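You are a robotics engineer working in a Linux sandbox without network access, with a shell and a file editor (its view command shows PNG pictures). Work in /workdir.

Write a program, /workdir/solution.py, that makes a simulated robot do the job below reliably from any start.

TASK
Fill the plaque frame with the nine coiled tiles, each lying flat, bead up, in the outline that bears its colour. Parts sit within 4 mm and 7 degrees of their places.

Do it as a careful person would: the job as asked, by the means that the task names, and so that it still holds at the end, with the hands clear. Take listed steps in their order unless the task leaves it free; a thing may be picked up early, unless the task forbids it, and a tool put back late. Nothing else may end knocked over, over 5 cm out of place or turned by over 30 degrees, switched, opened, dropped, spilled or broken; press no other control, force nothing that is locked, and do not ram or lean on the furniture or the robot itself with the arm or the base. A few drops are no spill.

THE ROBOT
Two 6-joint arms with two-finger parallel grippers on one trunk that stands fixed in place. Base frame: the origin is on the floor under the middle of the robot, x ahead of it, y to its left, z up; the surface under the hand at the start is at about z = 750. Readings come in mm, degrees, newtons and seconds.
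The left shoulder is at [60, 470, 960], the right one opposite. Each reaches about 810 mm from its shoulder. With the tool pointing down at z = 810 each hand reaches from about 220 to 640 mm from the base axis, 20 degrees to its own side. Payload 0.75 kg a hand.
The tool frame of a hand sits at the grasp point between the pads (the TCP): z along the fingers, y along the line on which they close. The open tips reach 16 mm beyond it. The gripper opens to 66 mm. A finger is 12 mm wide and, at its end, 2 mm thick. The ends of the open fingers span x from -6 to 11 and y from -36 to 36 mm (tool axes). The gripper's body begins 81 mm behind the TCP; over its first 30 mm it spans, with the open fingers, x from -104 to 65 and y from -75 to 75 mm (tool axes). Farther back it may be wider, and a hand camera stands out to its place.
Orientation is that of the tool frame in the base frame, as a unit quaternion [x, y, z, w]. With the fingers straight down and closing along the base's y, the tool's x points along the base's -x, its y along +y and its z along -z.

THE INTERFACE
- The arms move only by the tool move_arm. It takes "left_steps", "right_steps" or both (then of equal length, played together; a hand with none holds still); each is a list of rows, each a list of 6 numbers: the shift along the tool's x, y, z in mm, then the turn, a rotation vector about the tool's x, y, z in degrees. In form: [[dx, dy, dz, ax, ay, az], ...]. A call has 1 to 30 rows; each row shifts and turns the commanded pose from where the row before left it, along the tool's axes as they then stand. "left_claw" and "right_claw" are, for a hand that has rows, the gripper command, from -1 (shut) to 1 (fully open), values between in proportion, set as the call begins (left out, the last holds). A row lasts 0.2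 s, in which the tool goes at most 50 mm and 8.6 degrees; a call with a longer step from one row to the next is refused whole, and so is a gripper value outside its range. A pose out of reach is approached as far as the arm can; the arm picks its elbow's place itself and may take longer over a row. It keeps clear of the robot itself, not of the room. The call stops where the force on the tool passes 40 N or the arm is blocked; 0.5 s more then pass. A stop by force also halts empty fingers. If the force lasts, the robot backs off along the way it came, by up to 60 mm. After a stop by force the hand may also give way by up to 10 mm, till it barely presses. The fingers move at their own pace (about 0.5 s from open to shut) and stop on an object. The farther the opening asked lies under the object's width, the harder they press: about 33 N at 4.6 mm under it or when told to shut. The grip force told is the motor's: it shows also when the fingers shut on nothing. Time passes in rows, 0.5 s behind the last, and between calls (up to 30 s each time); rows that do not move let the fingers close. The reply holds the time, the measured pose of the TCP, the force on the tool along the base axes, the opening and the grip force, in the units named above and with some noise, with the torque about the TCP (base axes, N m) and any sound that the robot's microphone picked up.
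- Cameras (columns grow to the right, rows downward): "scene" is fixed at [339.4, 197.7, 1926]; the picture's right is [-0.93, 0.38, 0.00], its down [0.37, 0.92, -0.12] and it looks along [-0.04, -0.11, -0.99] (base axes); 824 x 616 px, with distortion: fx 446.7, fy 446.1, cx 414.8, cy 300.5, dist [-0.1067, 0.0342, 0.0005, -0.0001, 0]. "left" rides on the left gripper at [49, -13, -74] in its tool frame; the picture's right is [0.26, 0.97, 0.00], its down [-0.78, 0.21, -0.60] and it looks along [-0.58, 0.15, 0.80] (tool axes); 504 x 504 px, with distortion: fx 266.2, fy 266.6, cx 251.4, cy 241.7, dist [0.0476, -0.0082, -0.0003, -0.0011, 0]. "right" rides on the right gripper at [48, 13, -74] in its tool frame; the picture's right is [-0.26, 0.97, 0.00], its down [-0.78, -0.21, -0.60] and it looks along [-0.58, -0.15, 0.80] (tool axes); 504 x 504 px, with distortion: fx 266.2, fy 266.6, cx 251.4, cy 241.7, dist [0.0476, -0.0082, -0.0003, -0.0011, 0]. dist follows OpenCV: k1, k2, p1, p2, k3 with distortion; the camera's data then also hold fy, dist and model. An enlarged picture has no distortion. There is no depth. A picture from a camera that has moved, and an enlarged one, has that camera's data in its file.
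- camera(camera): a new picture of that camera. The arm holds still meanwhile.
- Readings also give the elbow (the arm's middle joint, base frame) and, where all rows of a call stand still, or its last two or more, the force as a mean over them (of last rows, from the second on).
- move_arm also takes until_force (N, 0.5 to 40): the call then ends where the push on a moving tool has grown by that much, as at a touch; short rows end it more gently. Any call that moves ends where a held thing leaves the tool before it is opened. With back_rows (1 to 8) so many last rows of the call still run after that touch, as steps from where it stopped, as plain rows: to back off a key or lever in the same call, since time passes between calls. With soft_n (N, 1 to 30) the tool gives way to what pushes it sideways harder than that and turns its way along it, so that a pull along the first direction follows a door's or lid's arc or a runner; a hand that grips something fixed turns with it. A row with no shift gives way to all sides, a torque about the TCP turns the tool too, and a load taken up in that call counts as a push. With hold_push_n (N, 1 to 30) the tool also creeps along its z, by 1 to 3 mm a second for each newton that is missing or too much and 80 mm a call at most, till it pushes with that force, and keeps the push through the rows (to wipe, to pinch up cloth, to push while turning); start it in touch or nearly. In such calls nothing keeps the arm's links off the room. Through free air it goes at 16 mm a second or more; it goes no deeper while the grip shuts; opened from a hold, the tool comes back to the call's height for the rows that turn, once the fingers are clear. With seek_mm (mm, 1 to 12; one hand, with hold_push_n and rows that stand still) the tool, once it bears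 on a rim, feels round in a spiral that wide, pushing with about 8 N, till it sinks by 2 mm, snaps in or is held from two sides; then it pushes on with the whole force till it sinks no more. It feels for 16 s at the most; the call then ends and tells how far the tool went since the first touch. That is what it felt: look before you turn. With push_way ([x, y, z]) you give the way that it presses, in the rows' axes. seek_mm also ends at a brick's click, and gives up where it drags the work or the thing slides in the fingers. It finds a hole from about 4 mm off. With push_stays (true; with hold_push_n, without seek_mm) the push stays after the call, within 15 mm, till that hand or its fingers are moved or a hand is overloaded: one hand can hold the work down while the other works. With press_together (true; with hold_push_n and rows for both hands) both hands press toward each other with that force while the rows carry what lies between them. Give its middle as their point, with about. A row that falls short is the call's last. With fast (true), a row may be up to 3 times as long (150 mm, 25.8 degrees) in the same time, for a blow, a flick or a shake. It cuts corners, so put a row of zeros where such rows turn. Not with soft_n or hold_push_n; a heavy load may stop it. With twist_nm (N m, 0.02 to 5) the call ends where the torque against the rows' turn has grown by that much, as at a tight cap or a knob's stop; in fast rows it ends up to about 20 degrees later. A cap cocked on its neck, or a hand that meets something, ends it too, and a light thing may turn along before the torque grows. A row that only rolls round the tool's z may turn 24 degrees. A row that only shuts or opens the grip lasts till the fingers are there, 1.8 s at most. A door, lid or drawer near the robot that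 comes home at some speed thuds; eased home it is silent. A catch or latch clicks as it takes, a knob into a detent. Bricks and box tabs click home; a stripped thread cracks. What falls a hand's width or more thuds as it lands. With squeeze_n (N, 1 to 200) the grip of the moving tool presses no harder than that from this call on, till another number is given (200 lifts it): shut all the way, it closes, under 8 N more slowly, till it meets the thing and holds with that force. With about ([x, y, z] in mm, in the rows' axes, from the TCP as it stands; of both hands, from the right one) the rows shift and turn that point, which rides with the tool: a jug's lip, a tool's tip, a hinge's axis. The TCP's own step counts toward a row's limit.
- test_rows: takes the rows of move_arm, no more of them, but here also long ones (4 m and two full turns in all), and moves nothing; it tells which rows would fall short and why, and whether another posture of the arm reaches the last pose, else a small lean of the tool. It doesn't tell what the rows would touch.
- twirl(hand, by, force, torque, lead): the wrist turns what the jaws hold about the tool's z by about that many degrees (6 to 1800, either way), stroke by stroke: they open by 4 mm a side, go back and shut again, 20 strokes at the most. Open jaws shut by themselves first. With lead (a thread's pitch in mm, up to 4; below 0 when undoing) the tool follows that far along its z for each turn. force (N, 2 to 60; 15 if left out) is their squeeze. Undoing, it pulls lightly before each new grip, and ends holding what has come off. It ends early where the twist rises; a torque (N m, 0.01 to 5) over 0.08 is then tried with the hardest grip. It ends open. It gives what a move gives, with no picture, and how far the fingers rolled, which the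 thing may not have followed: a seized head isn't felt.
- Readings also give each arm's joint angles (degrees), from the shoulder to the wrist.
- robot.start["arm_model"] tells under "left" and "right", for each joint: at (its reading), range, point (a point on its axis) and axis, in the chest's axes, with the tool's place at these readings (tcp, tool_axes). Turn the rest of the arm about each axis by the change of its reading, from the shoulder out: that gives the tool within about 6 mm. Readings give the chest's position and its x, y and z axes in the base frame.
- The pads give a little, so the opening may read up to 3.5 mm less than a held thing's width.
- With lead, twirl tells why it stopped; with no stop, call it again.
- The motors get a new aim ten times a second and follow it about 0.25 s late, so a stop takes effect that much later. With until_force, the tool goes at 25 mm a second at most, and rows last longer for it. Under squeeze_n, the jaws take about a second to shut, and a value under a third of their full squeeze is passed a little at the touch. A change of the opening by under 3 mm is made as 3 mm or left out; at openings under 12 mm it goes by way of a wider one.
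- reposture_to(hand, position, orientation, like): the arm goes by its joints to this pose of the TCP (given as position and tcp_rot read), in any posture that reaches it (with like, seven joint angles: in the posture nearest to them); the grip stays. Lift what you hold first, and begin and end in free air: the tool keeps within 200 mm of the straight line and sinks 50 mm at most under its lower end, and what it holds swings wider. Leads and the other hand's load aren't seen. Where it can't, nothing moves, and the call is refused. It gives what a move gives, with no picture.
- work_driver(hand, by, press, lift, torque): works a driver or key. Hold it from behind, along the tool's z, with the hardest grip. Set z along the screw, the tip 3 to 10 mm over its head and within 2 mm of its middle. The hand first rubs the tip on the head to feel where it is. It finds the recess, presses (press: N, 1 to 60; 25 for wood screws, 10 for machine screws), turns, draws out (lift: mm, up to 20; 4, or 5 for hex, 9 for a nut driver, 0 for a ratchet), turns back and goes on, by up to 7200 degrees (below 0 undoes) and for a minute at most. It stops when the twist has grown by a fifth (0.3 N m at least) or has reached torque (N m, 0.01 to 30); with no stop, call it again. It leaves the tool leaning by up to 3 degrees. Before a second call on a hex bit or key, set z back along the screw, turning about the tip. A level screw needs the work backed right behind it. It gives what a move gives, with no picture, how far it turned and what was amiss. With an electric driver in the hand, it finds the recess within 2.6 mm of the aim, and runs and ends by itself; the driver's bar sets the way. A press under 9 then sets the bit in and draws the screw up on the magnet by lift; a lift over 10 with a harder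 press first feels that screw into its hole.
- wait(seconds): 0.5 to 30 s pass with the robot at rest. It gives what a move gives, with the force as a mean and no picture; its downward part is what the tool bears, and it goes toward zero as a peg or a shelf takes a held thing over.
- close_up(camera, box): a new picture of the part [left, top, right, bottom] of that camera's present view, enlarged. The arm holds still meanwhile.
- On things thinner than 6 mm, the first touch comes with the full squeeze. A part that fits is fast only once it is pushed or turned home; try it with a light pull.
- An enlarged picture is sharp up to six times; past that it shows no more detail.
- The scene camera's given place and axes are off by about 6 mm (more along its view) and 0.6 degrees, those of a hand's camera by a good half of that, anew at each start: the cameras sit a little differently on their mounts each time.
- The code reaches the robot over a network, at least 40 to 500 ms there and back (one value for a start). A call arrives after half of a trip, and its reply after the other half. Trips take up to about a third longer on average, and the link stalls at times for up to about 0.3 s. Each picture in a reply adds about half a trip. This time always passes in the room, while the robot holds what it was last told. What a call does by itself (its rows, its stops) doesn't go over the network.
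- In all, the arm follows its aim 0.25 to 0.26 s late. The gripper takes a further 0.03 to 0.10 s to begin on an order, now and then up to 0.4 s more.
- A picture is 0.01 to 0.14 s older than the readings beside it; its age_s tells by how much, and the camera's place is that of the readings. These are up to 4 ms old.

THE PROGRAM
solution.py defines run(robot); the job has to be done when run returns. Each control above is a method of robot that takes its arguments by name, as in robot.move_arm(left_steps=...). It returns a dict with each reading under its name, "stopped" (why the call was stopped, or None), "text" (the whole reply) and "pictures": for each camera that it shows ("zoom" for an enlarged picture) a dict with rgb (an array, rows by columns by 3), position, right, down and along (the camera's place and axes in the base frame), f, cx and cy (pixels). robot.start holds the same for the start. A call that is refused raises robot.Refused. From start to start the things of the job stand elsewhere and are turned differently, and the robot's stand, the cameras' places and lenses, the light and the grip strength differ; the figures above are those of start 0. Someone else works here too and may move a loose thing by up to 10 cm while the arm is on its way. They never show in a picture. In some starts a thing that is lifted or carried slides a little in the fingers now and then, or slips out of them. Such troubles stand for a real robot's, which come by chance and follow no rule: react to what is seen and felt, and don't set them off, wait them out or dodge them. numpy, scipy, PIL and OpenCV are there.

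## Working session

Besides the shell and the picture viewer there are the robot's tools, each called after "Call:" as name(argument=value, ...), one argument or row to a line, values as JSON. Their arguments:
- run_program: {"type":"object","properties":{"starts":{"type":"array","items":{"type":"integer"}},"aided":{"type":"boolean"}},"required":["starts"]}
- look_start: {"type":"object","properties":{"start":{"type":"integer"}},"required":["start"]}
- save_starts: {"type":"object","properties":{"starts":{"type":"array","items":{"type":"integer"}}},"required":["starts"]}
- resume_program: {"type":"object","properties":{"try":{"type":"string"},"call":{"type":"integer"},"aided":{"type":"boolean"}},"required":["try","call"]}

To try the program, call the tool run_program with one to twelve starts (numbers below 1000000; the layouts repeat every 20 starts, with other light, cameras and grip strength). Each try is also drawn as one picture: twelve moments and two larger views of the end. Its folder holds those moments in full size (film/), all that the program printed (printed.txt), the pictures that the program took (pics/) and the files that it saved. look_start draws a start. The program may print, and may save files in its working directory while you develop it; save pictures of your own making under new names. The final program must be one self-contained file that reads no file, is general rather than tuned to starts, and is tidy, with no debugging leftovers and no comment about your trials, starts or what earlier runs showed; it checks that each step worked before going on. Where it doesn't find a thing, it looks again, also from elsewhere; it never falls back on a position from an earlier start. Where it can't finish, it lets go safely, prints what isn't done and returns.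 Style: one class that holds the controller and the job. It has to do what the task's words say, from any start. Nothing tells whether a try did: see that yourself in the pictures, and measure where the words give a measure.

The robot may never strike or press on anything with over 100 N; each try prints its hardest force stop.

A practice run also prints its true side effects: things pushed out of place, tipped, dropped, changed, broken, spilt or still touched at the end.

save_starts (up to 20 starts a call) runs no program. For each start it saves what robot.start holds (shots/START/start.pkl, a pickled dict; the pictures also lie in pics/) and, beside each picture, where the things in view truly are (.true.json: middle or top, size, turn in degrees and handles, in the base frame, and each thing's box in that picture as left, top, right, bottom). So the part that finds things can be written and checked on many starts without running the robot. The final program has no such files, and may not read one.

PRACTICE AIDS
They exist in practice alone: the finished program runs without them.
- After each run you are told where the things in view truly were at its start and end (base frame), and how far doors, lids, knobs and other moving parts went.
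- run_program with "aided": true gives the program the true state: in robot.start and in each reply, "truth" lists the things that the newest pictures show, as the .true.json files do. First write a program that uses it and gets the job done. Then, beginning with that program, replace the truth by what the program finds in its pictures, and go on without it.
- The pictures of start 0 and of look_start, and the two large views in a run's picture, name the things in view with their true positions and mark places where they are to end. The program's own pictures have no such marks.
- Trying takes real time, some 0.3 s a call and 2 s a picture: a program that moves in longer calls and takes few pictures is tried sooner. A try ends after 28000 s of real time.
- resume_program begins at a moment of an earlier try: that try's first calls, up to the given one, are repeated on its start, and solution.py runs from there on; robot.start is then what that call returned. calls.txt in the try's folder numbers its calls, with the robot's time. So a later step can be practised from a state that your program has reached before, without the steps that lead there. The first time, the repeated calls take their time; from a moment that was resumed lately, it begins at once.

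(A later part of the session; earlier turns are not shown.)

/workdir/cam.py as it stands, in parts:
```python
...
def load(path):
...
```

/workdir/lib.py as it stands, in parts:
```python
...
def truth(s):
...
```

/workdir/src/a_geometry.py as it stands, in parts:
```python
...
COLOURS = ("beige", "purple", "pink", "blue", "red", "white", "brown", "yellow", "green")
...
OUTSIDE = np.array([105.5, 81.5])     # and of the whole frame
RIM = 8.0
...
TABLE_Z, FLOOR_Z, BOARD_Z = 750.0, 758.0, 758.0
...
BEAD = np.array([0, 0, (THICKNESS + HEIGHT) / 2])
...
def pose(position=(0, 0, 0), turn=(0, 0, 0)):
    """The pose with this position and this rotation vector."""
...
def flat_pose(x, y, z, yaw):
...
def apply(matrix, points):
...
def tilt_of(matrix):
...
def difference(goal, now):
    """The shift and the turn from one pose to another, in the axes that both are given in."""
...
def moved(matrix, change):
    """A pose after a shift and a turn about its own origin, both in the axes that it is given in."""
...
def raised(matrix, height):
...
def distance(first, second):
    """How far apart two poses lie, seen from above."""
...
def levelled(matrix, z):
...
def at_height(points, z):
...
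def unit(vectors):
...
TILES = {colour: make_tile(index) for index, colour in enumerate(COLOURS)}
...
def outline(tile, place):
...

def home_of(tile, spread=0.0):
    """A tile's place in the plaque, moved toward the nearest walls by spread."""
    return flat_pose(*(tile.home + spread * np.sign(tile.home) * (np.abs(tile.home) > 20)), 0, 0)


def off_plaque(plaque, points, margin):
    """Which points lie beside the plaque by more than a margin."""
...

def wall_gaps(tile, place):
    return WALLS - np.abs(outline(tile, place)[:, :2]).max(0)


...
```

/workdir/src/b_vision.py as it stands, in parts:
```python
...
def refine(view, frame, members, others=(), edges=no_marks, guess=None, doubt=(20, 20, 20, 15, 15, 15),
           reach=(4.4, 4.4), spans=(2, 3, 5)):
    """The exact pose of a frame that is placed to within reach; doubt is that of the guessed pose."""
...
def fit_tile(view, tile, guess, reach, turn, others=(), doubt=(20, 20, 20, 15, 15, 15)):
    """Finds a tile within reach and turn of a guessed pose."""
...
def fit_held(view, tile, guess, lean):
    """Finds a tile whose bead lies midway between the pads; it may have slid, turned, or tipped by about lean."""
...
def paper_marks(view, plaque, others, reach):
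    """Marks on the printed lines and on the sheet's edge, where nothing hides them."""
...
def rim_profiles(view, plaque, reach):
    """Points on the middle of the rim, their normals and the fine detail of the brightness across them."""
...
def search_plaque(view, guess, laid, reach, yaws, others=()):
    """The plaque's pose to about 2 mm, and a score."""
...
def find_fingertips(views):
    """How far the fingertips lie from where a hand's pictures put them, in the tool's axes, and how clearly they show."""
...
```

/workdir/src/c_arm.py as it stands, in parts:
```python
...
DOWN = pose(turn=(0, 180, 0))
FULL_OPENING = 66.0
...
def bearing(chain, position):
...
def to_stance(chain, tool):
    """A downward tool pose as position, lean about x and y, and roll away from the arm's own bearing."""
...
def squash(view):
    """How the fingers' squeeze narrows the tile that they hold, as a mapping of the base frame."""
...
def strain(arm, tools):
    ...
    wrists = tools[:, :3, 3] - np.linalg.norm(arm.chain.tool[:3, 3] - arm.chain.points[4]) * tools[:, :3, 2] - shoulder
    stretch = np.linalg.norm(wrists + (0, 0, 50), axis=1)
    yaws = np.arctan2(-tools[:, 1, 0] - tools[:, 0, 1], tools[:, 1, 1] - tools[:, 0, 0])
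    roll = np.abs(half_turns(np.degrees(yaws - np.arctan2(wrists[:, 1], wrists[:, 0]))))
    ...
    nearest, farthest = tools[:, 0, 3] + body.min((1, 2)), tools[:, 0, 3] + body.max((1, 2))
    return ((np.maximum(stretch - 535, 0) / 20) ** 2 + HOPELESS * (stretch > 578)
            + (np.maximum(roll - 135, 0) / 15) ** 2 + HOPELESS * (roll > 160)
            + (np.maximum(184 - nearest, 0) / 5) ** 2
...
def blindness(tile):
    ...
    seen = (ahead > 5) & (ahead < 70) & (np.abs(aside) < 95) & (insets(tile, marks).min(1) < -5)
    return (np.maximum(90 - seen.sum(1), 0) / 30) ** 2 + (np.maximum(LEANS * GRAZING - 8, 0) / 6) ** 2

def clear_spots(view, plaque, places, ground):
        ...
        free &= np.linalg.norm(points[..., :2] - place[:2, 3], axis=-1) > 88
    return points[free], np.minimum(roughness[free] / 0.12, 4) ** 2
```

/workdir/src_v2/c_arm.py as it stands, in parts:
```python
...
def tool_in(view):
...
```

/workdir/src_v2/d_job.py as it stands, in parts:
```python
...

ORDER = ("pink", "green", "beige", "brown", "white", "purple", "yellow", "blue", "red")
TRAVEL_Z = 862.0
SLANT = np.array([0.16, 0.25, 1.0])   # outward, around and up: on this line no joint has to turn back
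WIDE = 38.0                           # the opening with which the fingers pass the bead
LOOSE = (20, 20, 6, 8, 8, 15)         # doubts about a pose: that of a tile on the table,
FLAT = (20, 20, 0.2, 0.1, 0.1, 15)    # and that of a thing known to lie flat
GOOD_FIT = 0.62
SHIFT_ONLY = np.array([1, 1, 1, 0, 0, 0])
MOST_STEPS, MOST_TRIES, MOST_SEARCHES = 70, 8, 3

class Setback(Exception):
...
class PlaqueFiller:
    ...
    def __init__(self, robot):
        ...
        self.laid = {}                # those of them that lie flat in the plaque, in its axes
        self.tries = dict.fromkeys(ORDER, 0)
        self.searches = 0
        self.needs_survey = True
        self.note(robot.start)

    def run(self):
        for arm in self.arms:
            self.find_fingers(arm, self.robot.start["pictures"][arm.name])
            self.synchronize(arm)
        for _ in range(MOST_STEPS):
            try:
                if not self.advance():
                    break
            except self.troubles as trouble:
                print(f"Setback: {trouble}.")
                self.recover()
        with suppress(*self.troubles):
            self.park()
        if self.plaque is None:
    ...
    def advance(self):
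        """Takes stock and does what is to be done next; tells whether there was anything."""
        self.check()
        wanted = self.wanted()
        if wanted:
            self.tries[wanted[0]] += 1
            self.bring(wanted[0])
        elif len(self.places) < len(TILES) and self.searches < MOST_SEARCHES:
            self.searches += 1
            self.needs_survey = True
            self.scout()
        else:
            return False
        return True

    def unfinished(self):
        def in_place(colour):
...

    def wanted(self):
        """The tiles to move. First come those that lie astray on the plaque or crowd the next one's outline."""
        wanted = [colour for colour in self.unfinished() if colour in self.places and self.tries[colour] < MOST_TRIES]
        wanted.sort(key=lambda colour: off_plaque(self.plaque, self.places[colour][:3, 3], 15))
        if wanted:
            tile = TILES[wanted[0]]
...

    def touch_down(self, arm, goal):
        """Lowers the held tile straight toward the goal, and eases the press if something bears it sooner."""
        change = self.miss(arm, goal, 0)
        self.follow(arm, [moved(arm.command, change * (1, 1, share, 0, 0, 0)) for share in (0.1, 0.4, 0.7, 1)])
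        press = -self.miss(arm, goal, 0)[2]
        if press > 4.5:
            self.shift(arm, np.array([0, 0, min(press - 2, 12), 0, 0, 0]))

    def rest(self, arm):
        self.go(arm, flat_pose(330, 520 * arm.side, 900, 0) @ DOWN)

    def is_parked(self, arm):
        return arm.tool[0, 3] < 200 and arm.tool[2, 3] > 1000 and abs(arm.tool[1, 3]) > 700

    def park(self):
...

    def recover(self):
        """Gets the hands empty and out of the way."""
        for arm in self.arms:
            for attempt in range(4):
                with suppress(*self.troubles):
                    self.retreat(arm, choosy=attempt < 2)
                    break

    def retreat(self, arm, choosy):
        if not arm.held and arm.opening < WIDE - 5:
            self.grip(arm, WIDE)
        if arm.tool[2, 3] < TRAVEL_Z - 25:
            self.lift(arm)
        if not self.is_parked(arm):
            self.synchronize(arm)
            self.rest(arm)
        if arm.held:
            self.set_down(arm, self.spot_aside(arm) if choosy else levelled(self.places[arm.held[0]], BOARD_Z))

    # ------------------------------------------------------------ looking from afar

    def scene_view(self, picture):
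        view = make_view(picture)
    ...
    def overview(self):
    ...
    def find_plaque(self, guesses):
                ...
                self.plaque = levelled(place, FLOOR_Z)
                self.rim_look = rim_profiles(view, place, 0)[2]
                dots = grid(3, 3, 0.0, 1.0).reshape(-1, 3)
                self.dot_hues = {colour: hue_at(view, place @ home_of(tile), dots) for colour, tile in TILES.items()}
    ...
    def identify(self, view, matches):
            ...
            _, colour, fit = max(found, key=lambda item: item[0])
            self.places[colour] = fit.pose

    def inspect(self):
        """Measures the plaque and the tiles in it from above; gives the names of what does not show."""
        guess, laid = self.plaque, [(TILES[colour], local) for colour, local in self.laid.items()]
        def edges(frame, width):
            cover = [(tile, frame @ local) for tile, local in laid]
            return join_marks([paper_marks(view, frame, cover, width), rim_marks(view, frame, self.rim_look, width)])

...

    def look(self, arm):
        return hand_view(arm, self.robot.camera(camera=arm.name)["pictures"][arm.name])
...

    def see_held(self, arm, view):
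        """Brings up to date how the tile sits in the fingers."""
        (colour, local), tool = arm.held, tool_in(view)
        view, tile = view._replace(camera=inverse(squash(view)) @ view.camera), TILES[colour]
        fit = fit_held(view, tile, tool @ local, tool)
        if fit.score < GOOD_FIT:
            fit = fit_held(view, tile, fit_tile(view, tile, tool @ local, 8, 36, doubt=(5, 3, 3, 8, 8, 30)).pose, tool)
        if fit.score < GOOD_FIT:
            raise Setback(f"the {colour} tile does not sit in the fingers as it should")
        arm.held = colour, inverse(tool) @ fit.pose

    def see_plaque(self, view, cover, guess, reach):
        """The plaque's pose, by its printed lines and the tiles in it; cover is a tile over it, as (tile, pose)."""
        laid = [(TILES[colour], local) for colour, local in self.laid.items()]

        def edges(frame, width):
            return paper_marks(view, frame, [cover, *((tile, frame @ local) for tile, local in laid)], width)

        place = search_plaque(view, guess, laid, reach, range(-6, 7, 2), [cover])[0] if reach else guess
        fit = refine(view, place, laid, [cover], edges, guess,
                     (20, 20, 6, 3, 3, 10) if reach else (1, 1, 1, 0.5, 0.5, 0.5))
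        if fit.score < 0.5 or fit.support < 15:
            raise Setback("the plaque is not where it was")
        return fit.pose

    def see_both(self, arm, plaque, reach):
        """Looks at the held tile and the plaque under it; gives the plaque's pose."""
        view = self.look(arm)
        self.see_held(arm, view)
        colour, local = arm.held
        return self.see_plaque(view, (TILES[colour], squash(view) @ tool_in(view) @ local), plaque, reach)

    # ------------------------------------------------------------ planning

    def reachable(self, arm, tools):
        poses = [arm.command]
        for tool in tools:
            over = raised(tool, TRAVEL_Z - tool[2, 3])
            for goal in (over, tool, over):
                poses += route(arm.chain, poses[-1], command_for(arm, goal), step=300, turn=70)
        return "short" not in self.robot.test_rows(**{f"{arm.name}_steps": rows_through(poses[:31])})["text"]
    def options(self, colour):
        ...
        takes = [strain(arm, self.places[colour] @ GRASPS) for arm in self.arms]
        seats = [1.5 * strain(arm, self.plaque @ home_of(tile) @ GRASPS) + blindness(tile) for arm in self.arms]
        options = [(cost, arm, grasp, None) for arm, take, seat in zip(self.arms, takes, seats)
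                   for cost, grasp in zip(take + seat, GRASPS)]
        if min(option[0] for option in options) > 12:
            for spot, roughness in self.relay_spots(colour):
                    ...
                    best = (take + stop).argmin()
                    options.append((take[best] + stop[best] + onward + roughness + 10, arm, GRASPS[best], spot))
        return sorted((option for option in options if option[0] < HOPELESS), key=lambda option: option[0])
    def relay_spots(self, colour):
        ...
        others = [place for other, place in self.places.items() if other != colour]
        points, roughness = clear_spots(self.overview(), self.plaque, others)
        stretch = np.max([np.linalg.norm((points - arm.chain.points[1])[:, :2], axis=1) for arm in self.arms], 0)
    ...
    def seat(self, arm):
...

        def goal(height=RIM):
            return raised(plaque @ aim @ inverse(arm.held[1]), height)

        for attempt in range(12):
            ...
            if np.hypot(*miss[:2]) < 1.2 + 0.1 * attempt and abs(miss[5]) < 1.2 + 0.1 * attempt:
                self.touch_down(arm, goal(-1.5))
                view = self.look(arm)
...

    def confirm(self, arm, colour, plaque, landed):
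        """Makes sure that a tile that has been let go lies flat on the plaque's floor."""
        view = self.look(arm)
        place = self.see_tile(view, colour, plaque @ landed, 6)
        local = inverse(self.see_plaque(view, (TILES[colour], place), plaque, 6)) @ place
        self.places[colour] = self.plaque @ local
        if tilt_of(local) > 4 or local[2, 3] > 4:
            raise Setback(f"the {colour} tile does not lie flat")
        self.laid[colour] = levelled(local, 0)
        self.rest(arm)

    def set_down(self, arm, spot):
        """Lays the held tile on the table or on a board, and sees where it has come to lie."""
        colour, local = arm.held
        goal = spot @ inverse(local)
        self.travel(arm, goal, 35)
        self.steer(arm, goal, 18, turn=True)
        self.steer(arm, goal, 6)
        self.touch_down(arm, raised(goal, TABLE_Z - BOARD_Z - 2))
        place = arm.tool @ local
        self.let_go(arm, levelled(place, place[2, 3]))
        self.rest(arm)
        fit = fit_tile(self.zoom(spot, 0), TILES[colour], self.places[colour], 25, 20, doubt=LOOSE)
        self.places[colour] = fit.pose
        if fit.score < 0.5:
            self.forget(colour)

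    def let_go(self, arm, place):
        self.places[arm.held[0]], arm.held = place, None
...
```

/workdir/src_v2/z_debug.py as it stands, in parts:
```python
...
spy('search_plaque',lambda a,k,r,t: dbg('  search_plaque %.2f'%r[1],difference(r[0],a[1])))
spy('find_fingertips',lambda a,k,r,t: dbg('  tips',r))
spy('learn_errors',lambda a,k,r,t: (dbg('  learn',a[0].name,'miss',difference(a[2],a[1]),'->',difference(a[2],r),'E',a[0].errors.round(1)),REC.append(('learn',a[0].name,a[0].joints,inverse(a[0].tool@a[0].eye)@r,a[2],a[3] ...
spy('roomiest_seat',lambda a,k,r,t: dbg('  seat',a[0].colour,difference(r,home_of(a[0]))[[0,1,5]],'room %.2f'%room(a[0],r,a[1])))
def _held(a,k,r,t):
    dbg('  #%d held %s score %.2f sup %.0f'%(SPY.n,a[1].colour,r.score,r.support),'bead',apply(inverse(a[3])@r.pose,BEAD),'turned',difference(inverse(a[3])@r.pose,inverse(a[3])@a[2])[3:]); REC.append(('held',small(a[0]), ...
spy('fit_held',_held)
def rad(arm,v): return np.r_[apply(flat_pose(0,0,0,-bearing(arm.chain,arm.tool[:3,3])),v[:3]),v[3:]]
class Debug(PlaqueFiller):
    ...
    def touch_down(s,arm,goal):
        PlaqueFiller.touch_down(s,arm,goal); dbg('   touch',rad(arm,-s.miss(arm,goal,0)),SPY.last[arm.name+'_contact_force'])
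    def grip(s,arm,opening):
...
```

```bash
cd /workdir && sed -i '/^GRAZING/d; s/(np.maximum(LEANS \* GRAZING - 8, 0) \/ 6)/(np.maximum(-LEANS - 8, 0) \/ 7)/' src/c_arm.py && python3 - <<'E'
p='src/d_job.py'; s=open(p).read()
def rep(a,b):
    global s
    assert s.count(a)==1,a
    s=s.replace(a,b)
def repdef(name,nxt,new):
    global s
    i=s.index('    def '+name+'('); j=s.index(nxt,i); s=s[:i]+new+s[j:]
rep('''GOOD_FIT = 0.62
''','''GOOD_FIT = 0.6
''')
rep('''MOST_STEPS, MOST_TRIES, MOST_SEARCHES = 70, 8, 3''','''MOST_STEPS, MOST_TRIES, MOST_SEARCHES, MOST_AUDITS = 80, 8, 3, 6''')
rep('''        self.tries = dict.fromkeys(ORDER, 0)
        self.searches = 0
        self.needs_survey = True
''','''        self.ground = []              # points that are known to lie on the table
        self.tries = dict.fromkeys(ORDER, 0)
        self.searches = self.audits = 0
        self.needs_survey, self.needs_audit = True, False
''')
rep('''        for arm in self.arms:
            self.find_fingers(arm, self.robot.start["pictures"][arm.name])
            self.synchronize(arm)
        for _ in range(MOST_STEPS):''','''        for _ in range(MOST_STEPS):''')
rep('''        self.check()
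        wanted = self.wanted()
        if wanted:
            self.tries[wanted[0]] += 1
            self.bring(wanted[0])
''','''        for arm in self.arms:
            if arm.held:
                raise Setback(f"the {arm.name} hand still holds the {arm.held[0]} tile")
            if not arm.is_calibrated:
                self.calibrate(arm)
        self.check()
        wanted = self.wanted()
        if wanted:
            self.tries[wanted[0]] += 1
            self.needs_audit = True
            self.bring(wanted[0])
''')
rep('''            self.scout()
        else:
''','''            self.scout()
        elif self.needs_audit and self.audits < MOST_AUDITS:
            self.audits += 1
            self.audit()
        else:
''')
rep('''    def wanted(self):''','''    def astray(self):
        """The tiles that lie on the plaque but not flat in it, as (tile, pose in its axes)."""
        held = [arm.held[0] for arm in self.arms if arm.held]
        return [(TILES[colour], inverse(self.plaque) @ place) for colour, place in self.places.items()
                if colour not in (*self.laid, *held) and not off_plaque(self.plaque, place[:3, 3], 25)]

    def wanted(self):''')
rep('''        wanted.sort(key=lambda colour: off_plaque(self.plaque, self.places[colour][:3, 3], 15))
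''','''        wanted.sort(key=lambda colour: (off_plaque(self.plaque, self.places[colour][:3, 3], 25), colour in self.laid))
''')
repdef('touch_down','    def is_parked','''    def touch_down(self, arm, goal):
        """Lowers the held tile straight toward the goal; gives how far above it something bears the tile."""
        change = self.miss(arm, goal, 0)
        change[:3] += apply(flat_pose(0, 0, 0, bearing(arm.chain, goal[:3, 3])), (0, CREEP, 0))
        self.follow(arm, [moved(arm.command, change * (1, 1, share, 0, 0, 0)) for share in (0.1, 0.4, 0.7, 1)])
        press = -self.miss(arm, goal, 0)[2]
        if press > 4.5:
            self.shift(arm, np.array([0, 0, min(press - 2, 12), 0, 0, 0]))
        return press

    def rest(self, arm, y=520, yaw=0):
        self.go(arm, flat_pose(330, y * arm.side, 900, yaw) @ DOWN)

''')
rep('''WIDE = 38.0 ''','''CREEP = 0.4                           # so far the arm goes on around its foot when it leaves that line
WIDE = 38.0 ''')
repdef('recover','    # ------------------------------------------------------------ looking from afar','''    def recover(self):
        """Gets the hands empty and out of the way."""
        for arm in self.arms:
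            for attempt in range(5):
                with suppress(*self.troubles):
                    self.retreat(arm, choosy=attempt < 2)
                    break

    def retreat(self, arm, choosy):
        if arm.held and not choosy and (arm.tool @ arm.held[1])[2, 3] < FLOOR_Z + RIM + 4:
            self.let_go(arm, arm.tool @ arm.held[1])
        if not arm.held and arm.opening < WIDE - 5:
            self.grip(arm, WIDE)
        if arm.tool[2, 3] < TRAVEL_Z - 25:
            self.lift(arm)
        if not self.is_parked(arm):
            self.synchronize(arm)
            self.rest(arm)
        if arm.held:
            self.set_down(arm, self.spot_aside(arm) if choosy else levelled(self.places[arm.held[0]], BOARD_Z))

''')
rep('''                self.rim_look = rim_profiles(view, place, 0)[2]
''','''                self.ground += list(apply(place, at_height(OUTSIDE * ((1, 1), (1, -1), (-1, 1), (-1, -1)), 0.0)))
                self.rim_look = rim_profiles(view, place, 0)[2]
''')
rep('''            self.places[colour] = fit.pose

    def inspect''','''            self.places[colour] = fit.pose
            self.ground.append(fit.pose[:3, 3])

    def inspect''')
rep('''            cover = [(tile, frame @ local) for tile, local in laid]
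''','''            cover = [(tile, frame @ local) for tile, local in laid + self.astray()]
''')
repdef('find_fingers','    def look','''    def calibrate(self, arm):
        """Learns where the camera sits on the hand from where it sees the fingertips against several backgrounds."""
        self.synchronize(arm)
        views = []
        for y in (520, 400, 280):
            for yaw in (60, 20, -20, -60):
                self.rest(arm, y, yaw * arm.side)
                views.append(self.look(arm))
            shift, score = find_fingertips(views)
            if score > 0.55:
                break
        arm.eye, arm.is_calibrated = pose(-shift) @ arm.eye, True
        self.rest(arm)

''')
repdef('see_held','    # ------------------------------------------------------------ planning','''    def see_held(self, arm, view):
        """Brings up to date how the tile sits in the fingers; it has tipped there only if that shows clearly."""
        (colour, local), tool = arm.held, tool_in(view)
        view, tile = view._replace(camera=inverse(squash(view)) @ view.camera), TILES[colour]
        fit = fit_held(view, tile, tool @ local, 0.3)
        if fit.score < 0.76:
            guess = fit.pose
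            if fit.score < 0.5:
                guess = fit_tile(view, tile, tool @ local, 8, 36, doubt=(5, 3, 3, 8, 8, 30)).pose
            tipped = fit_held(view, tile, guess, 8)
            fit = tipped if tipped.score > fit.score + 0.06 else fit
        if fit.score < 0.52:
            raise Setback(f"the {colour} tile does not sit in the fingers as it should")
        arm.held = colour, inverse(tool) @ fit.pose

    def see_plaque(self, view, covers, guess, reach):
        """The plaque's pose, by its printed lines and the tiles in it; covers are tiles over it, as (tile, pose)."""
        laid = [(TILES[colour], local) for colour, local in self.laid.items()]
        covers = covers + [(tile, guess @ local) for tile, local in self.astray()]

        def edges(frame, width):
            return paper_marks(view, frame, covers + [(tile, frame @ local) for tile, local in laid], width)

        place = search_plaque(view, guess, laid, reach, range(-6, 7, 2), covers)[0] if reach else guess
        fit = refine(view, place, laid, covers, edges, guess,
                     (20, 20, 6, 3, 3, 10) if reach else (1, 1, 1, 0.5, 0.5, 0.5))
        if fit.score < 0.5 or fit.support < 15:
            raise Setback("the plaque is not where it was")
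        return fit.pose

    def see_both(self, arm, plaque, reach):
        """Looks at the held tile and the plaque under it; gives the plaque's pose."""
        view = self.look(arm)
        self.see_held(arm, view)
        colour, local = arm.held
        return self.see_plaque(view, [(TILES[colour], squash(view) @ tool_in(view) @ local)], plaque, reach)

    def audit(self):
        """Looks at the plaque aslant, between the open fingers, for tiles that do not lie flat."""
        arm = self.arms[0]
        self.unpark(arm)
        self.go(arm, flat_pose(*self.plaque[:2, 3] + (0, 165), 960, -90) @ DOWN, opening=FULL_OPENING)
        view = self.zoom(self.plaque, 135, arm)
        plaque = self.see_plaque(view, [], self.plaque, 40)
        for colour, local in list(self.laid.items()):
            others = [(TILES[other], plaque @ spot) for other, spot in self.laid.items() if other != colour]
            fit = fit_tile(view, TILES[colour], plaque @ local, 3, 4, others, doubt=(5, 5, 3, 8, 8, 8))
            local = inverse(plaque) @ fit.pose
            if fit.score > GOOD_FIT and fit.support > 40 and not lies_flat(local):
                print(f"The {colour} tile does not lie flat.")
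                self.places[colour] = self.plaque @ local
                del self.laid[colour]
        self.needs_audit = False
        self.rest(arm)

''')
rep('''seats = [1.5 * strain''','''seats = [2.5 * strain''')
rep('''        if min(option[0] for option in options) > 12:''','''        if min(option[0] for option in options) > RELAY_COST:''')
rep('''+ roughness + 10, arm''','''+ roughness + RELAY_COST, arm''')
rep('''SHIFT_ONLY =''','''RELAY_COST = 6.0
SHIFT_ONLY =''')
rep('''clear_spots(self.overview(), self.plaque, others)''','''clear_spots(self.overview(), self.plaque, others, self.ground)''')
rep('''self.touch_down(arm, goal(-1.5))''','''self.touch_down(arm, goal(1))''')
rep('''        def goal(height=RIM):
            return raised(plaque @ aim @ inverse(arm.held[1]), height)
''','''        def goal(height=RIM):
            return raised(plaque @ aim @ inverse(arm.held[1]), height)
''')
repdef('confirm','    def let_go','''    def confirm(self, arm, colour, plaque, landed):
        """Makes sure that a tile that has been let go lies flat on the plaque's floor."""
        local = inverse(plaque) @ self.see_tile(self.look(arm), colour, plaque @ landed, 6)
        self.places[colour] = self.plaque @ local
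        if not lies_flat(local):
            raise Setback(f"the {colour} tile does not lie flat")
        self.laid[colour] = levelled(local, 0)
        self.rest(arm)

    def set_down(self, arm, spot):
        """Lays the held tile on the table or on a board, and sees where it has come to lie."""
        colour, local = arm.held
        goal = spot @ inverse(local)
        self.travel(arm, goal, 35)
        self.steer(arm, goal, 20, turn=True)
        self.steer(arm, goal, 9)
        if not any(self.touch_down(arm, raised(goal, -depth)) > 2.5 for depth in (1, 6, 11, 16, 21)):
            raise Setback(f"nothing bears the {colour} tile")
        place = arm.tool @ local
        self.let_go(arm, levelled(place, place[2, 3]))
        self.rest(arm)
        fit = fit_tile(self.zoom(spot, 0), TILES[colour], self.places[colour], 25, 20, doubt=LOOSE)
        self.places[colour] = fit.pose
        if fit.score < 0.5:
            self.forget(colour)

''')
open(p,'w').write(s)
p='src/a_geometry.py'; s=open(p).read()
rep('''def wall_gaps(''','''def lies_flat(place):
    """Whether a tile at a pose in the plaque rests on its floor."""
    return tilt_of(place) < 3.8 and place[2, 3] < 3.5


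def wall_gaps(''')
open(p,'w').write(s)
p='src/z_debug.py'; s=open(p).read()
rep('''r.support),'bead',apply(inverse(a[3])@r.pose,BEAD),'turned',difference(inverse(a[3])@r.pose,inverse(a[3])@a[2])[3:]); REC.append(('held',small(a[0]),a[1].colour,a[2],a[3:],k,tuple(r)))''',
'''r.support),'bead',apply(inverse(T)@r.pose,BEAD),'turned',difference(inverse(T)@r.pose,inverse(T)@a[2])[3:],a[3]); REC.append(('held',small(a[0]),a[1].colour,a[2],(T,a[3]),k,tuple(r)))''')
rep('''def _held(a,k,r,t):
''','''def _held(a,k,r,t):
    T=tool_in(a[0]); T[:3,1]=unit(T[:3,1])
''')
rep('''        PlaqueFiller.touch_down(s,arm,goal); dbg('   touch',rad(arm,-s.miss(arm,goal,0)),SPY.last[arm.name+'_contact_force'])''',
'''        r=PlaqueFiller.touch_down(s,arm,goal); dbg('   touch',rad(arm,-s.miss(arm,goal,0)),SPY.last[arm.name+'_contact_force']); return r''')
rep('''spy('find_fingertips',lambda a,k,r,t: dbg('  tips',r))''','''spy('find_fingertips',lambda a,k,r,t: dbg('  tips',a[0][0].hand[0][:3,:3]@r[0],'%.2f'%r[1]))
spy('lies_flat',lambda a,k,r,t: dbg('   FLAT' if r else '   NOTFLAT','%.1f %.1f'%(tilt_of(a[0]),a[0][2,3])))''')
open(p,'w').write(s)
E
./build.sh && cat > t36.py <<'E'
from lib import *
import sys
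class R:
    Refused=RuntimeError
for s in range(int(sys.argv[1]),int(sys.argv[2])):
    r=R(); r.start=pickle.load(open(f'shots/{s}/start.pkl','rb')); job=PlaqueFiller(r); T=truth(s); job.overview=lambda:job.scene
    job.plaque=T['plaque'][0]; job.places={c:T[c][0] for c in ORDER}
    job.ground=[p[:3,3] for p in job.places.values()]+list(apply(job.plaque,at_height(OUTSIDE*((1,1),(1,-1),(-1,1),(-1,-1)),0.)))
    o=f'{s} {job.plaque[:2,3].astype(int)}'
    for c in ORDER:
        o+=' '+c[:2]
        for leg in range(3):
            ops=job.options(c)
            if not ops: o+=' NONE'; break
            cost,arm,g,spot=ops[0]; st=to_stance(arm.chain,(job.plaque@home_of(TILES[c]) if spot is None else spot)@g)
            if spot is None: o+=f':{arm.name[0]}{cost:.0f}/{np.hypot(*(st[:2]-arm.chain.points[1][:2])):.0f}' if cost>5 else ':'+arm.name[0]; break
            o+=f':{arm.name[0]}{cost:.0f}({spot[0,3]:.0f},{spot[1,3]:.0f})'; job.places[c]=spot
        job.places[c]=job.plaque@home_of(TILES[c])
    print(o)
E
(python3 t36.py 0 10 > o1.txt & python3 t36.py 10 20 > o2.txt; wait); cat o1.txt o2.txt
```

```text
1539 solution.py
0 [351  87] pi:l gr:l be:l12/467 br:l wh:r pu:r24/646 ye:r12/604 bl:r24(272,-64):l re:l
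1 [435  90] pi:l15/612 gr:l be:l br:l wh:r16/617 pu:r29(368,-104):l21/560 ye:r24/646 bl:r29(368,-104):l21/489 re:l
2 [329 164] pi:l gr:l be:l br:l wh:r15(352,-64):l7/456 pu:l11/437 ye:r15(352,-64):l7/386 bl:r15(352,-64):l7/355 re:l5/410
3 [360 174] pi:l gr:l be:l br:l wh:r15(304,-88):l8/464 pu:l5/451 ye:r7(288,8):l bl:r7(288,8):l re:l
4 [330 193] pi:l gr:l be:l19/384 br:l wh:r11(280,-72):l pu:l ye:r9(304,-48):l bl:r9(344,0):l re:l9/391
5 [423 145] pi:l6/560 gr:l be:l br:l wh:r16(376,-40):l6/515 pu:r16(368,-48):l7/525 ye:r16(368,-48):l7/447 bl:r21(368,-48):l8/457 re:l
6 [404 165] pi:l gr:l be:l br:l wh:r18(384,8):l pu:r13(360,-8):l ye:r12(360,-8):l bl:r15(360,-8):l re:l
7 [325  35] pi:l9/588 gr:l be:l br:l wh:r pu:r20/586 ye:r bl:r17/625 re:l
8 [383 128] pi:l gr:l be:l br:l wh:r15/620 pu:l ye:r22(288,-24):l bl:r23(288,-24):l re:l
9 [458 203] pi:l5/553 gr:l be:l5/497 br:l wh:r33(408,-80):l17/510 pu:l8/514 ye:r26(376,0):l bl:r39(376,16):l re:l
10 [335 190] pi:l gr:l be:l7/386 br:l wh:r12(368,-32):l pu:l ye:r9(344,0):l bl:l5/349 re:l
11 [345 170] pi:l gr:l be:l br:l wh:r22/637 pu:l13/446 ye:r22(264,16):l bl:r22(280,0):l re:l
12 [368 137] pi:l6/532 gr:l be:l br:l wh:r11(328,-48):l pu:r11(328,-48):l ye:r10(328,-48):l bl:r12(328,-48):l re:l
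13 [312 181] pi:l gr:l be:l br:l wh:r14(304,-80):l7/434 pu:l ye:r10(264,-56):l bl:l re:l
14 [324 136] pi:l gr:l be:l7/404 br:l wh:r12/603 pu:l20/445 ye:r21/636 bl:l15/371 re:l
15 [314  84] pi:l gr:l be:l br:l wh:r pu:r13(256,-72):l ye:r6/588 bl:r13(256,-72):l re:l
16 [354 234] pi:l6/455 gr:l be:l br:l wh:r23(320,0):l pu:l6/406 ye:l18/347 bl:l6/334 re:l
17 [325 164] pi:l gr:l be:l8/399 br:l6/330 wh:r7(256,-32):l pu:r8(264,-32):l ye:r11(256,-32):l bl:l7/364 re:l
18 [378  33] pi:l18/619 gr:l6/569 be:l br:l wh:r pu:r15/621 ye:r bl:r26/644 re:l
19 [477 255] pi:l5/543 gr:l be:l br:l wh:r20(432,-24):l9/497 pu:l ye:r17(416,-24):l8/425 bl:l7/439 re:l
```

```bash
cd /workdir && python3 - <<'E'
def rep(a,b):
    global s
    assert s.count(a)==1,a
    s=s.replace(a,b)
p='src/a_geometry.py'; s=open(p).read()
rep('''def home_of(tile, spread=0.0):
    """A tile's place in the plaque, moved toward the nearest walls by spread."""
    return flat_pose(*(tile.home + spread * np.sign(tile.home) * (np.abs(tile.home) > 20)), 0, 0)
''','''def walls_at(tile):
    """Toward which side, along x and y, a tile's outline borders on a wall."""
    return np.sign(tile.home) * (np.abs(tile.home) > 20)


def home_of(tile, spread=0.0):
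    """A tile's place in the plaque, moved toward its walls by spread."""
    return flat_pose(*(tile.home + spread * walls_at(tile)), 0, 0)
''')
open(p,'w').write(s)
p='src/d_job.py'; s=open(p).read()
rep('''ORDER = ("pink", "green", "beige", "brown", "white", "purple", "yellow", "blue", "red")
''','')
s=s.replace('ORDER','COLOURS')
rep('''        """The tiles to move. First come those that lie astray on the plaque or crowd the next one's outline."""
        wanted = [colour for colour in self.unfinished() if colour in self.places and self.tries[colour] < MOST_TRIES]
        wanted.sort(key=lambda colour: (off_plaque(self.plaque, self.places[colour][:3, 3], 25), colour in self.laid))
''','''        """The tiles to move: first what is amiss on the plaque, then the corners, the sides and the middle."""
        def rank(colour):
            place = self.places[colour]
            return (off_plaque(self.plaque, place[:3, 3], 25), colour in self.laid,
                    -np.count_nonzero(walls_at(TILES[colour])), distance(place, self.plaque))

        wanted = sorted((colour for colour in self.unfinished()
                         if colour in self.places and self.tries[colour] < MOST_TRIES), key=rank)
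''')
open(p,'w').write(s)
p='src/c_arm.py'; s=open(p).read()
rep('''    stretch = np.linalg.norm(wrists + (0, 0, 50), axis=1)
''','''    stretch, reach = np.linalg.norm(wrists + (0, 0, 50), axis=1), np.linalg.norm(tools[:, :2, 3] - shoulder[:2], axis=1)
''')
rep('''HOPELESS * (stretch > 578)
''','''HOPELESS * (stretch > 578) + (np.maximum(reach - 590, 0) / 20) ** 2
''')
rep('np.minimum(roughness[free] / 0.12, 4) ** 2','np.minimum(roughness[free] / 0.12, 3.3) ** 2')
open(p,'w').write(s)
p='t36.py'; s=open(p).read()
rep("job.places={c:T[c][0] for c in ORDER}","job.places={c:T[c][0] for c in COLOURS}")
rep("    for c in ORDER:\n","    for _ in range(9):\n        c=job.wanted()[0]\n")
rep("job.places[c]=job.plaque@home_of(TILES[c])","job.places[c]=job.plaque@home_of(TILES[c]); job.laid[c]=home_of(TILES[c])")
open(p,'w').write(s)
E
./build.sh; (python3 t36.py 0 10 > o1.txt & python3 t36.py 10 20 > o2.txt; wait); cat o1.txt o2.txt
```

```text
1548 solution.py
0 [351  87] gr:l be:l12/467 pi:l br:l bl:r19(272,-64):l pu:r19(256,-64):l wh:r ye:r13/604 re:l
1 [435  90] gr:l be:l pi:l18/612 br:l bl:r25(344,-64):l8/489 pu:r26(344,-64):l9/562 wh:r21/617 ye:r24(344,-64):l7/504 re:l
2 [329 164] gr:l be:l pi:l br:l pu:l11/437 wh:r17(264,-16):l ye:r17(264,-16):l bl:r17(296,0):l re:l5/410
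3 [360 174] gr:l pi:l be:l br:l pu:l5/451 bl:r7(288,8):l wh:r6(288,8):l ye:r7(288,8):l re:l
4 [330 193] gr:l be:l19/384 pi:l br:l pu:l bl:r9(344,0):l ye:r9(344,0):l wh:r10(344,0):l re:l9/391
5 [423 145] be:l gr:l pi:l6/560 br:l bl:r22(328,8):l pu:r18(328,0):l ye:r18(328,8):l wh:r18(328,8):l re:l
6 [404 165] be:l pi:l gr:l br:l pu:r13(360,-8):l bl:r15(360,-8):l ye:r12(360,-8):l wh:r12(360,-8):l re:l
7 [325  35] gr:l be:l pi:l9/588 br:l pu:r20/586 bl:r24/622 ye:r wh:r re:l
8 [383 128] be:l gr:l pi:l br:l pu:l bl:r18(288,-24):l wh:r17(288,-24):l ye:r17(288,-24):l re:l
9 [458 203] gr:l be:l5/497 pi:l5/553 br:l pu:l8/514 bl:r49(376,16):l ye:r21(376,0):l wh:r22(376,16):l re:l
10 [335 190] gr:l be:l7/386 pi:l br:l bl:l5/349 pu:l wh:r9(344,0):l ye:r9(344,0):l re:l
11 [345 170] gr:l be:l pi:l br:l pu:l14/446 bl:r17(280,8):l wh:r17(264,16):l ye:r17(304,0):l re:l
12 [368 137] gr:l be:l pi:l6/532 br:l bl:r12(328,-48):l pu:r11(328,-48):l ye:r10(328,-48):l wh:r11(328,-48):l re:l
13 [312 181] gr:l be:l pi:l br:l pu:l bl:l ye:r10(264,-56):l wh:r9(264,-56):l re:l
14 [324 136] gr:l be:l7/404 pi:l br:l bl:r17(256,-24):l pu:r19(264,-24):l ye:r17(256,-24):l wh:r13/603 re:l
15 [314  84] gr:l be:l pi:l br:l bl:r13(256,-72):l wh:r pu:r13(256,-72):l ye:r6/588 re:l
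16 [354 234] gr:l be:l pi:l6/455 br:l bl:l6/334 pu:l6/406 ye:r17(288,0):l wh:r17(256,16):l re:l
17 [325 164] gr:l be:l8/399 pi:l br:l6/330 bl:l7/364 pu:r8(264,-32):l wh:r7(256,-32):l ye:r11(256,-32):l re:l
18 [378  33] gr:l6/569 be:l pi:l23/619 br:l bl:r37(288,-128):l19/485 pu:r20/617 ye:r wh:r re:l
19 [477 255] gr:l be:l pi:l5/543 br:l bl:l7/439 pu:l ye:r18(416,-24):l8/425 wh:r18(416,-24):l8/497 re:l
```

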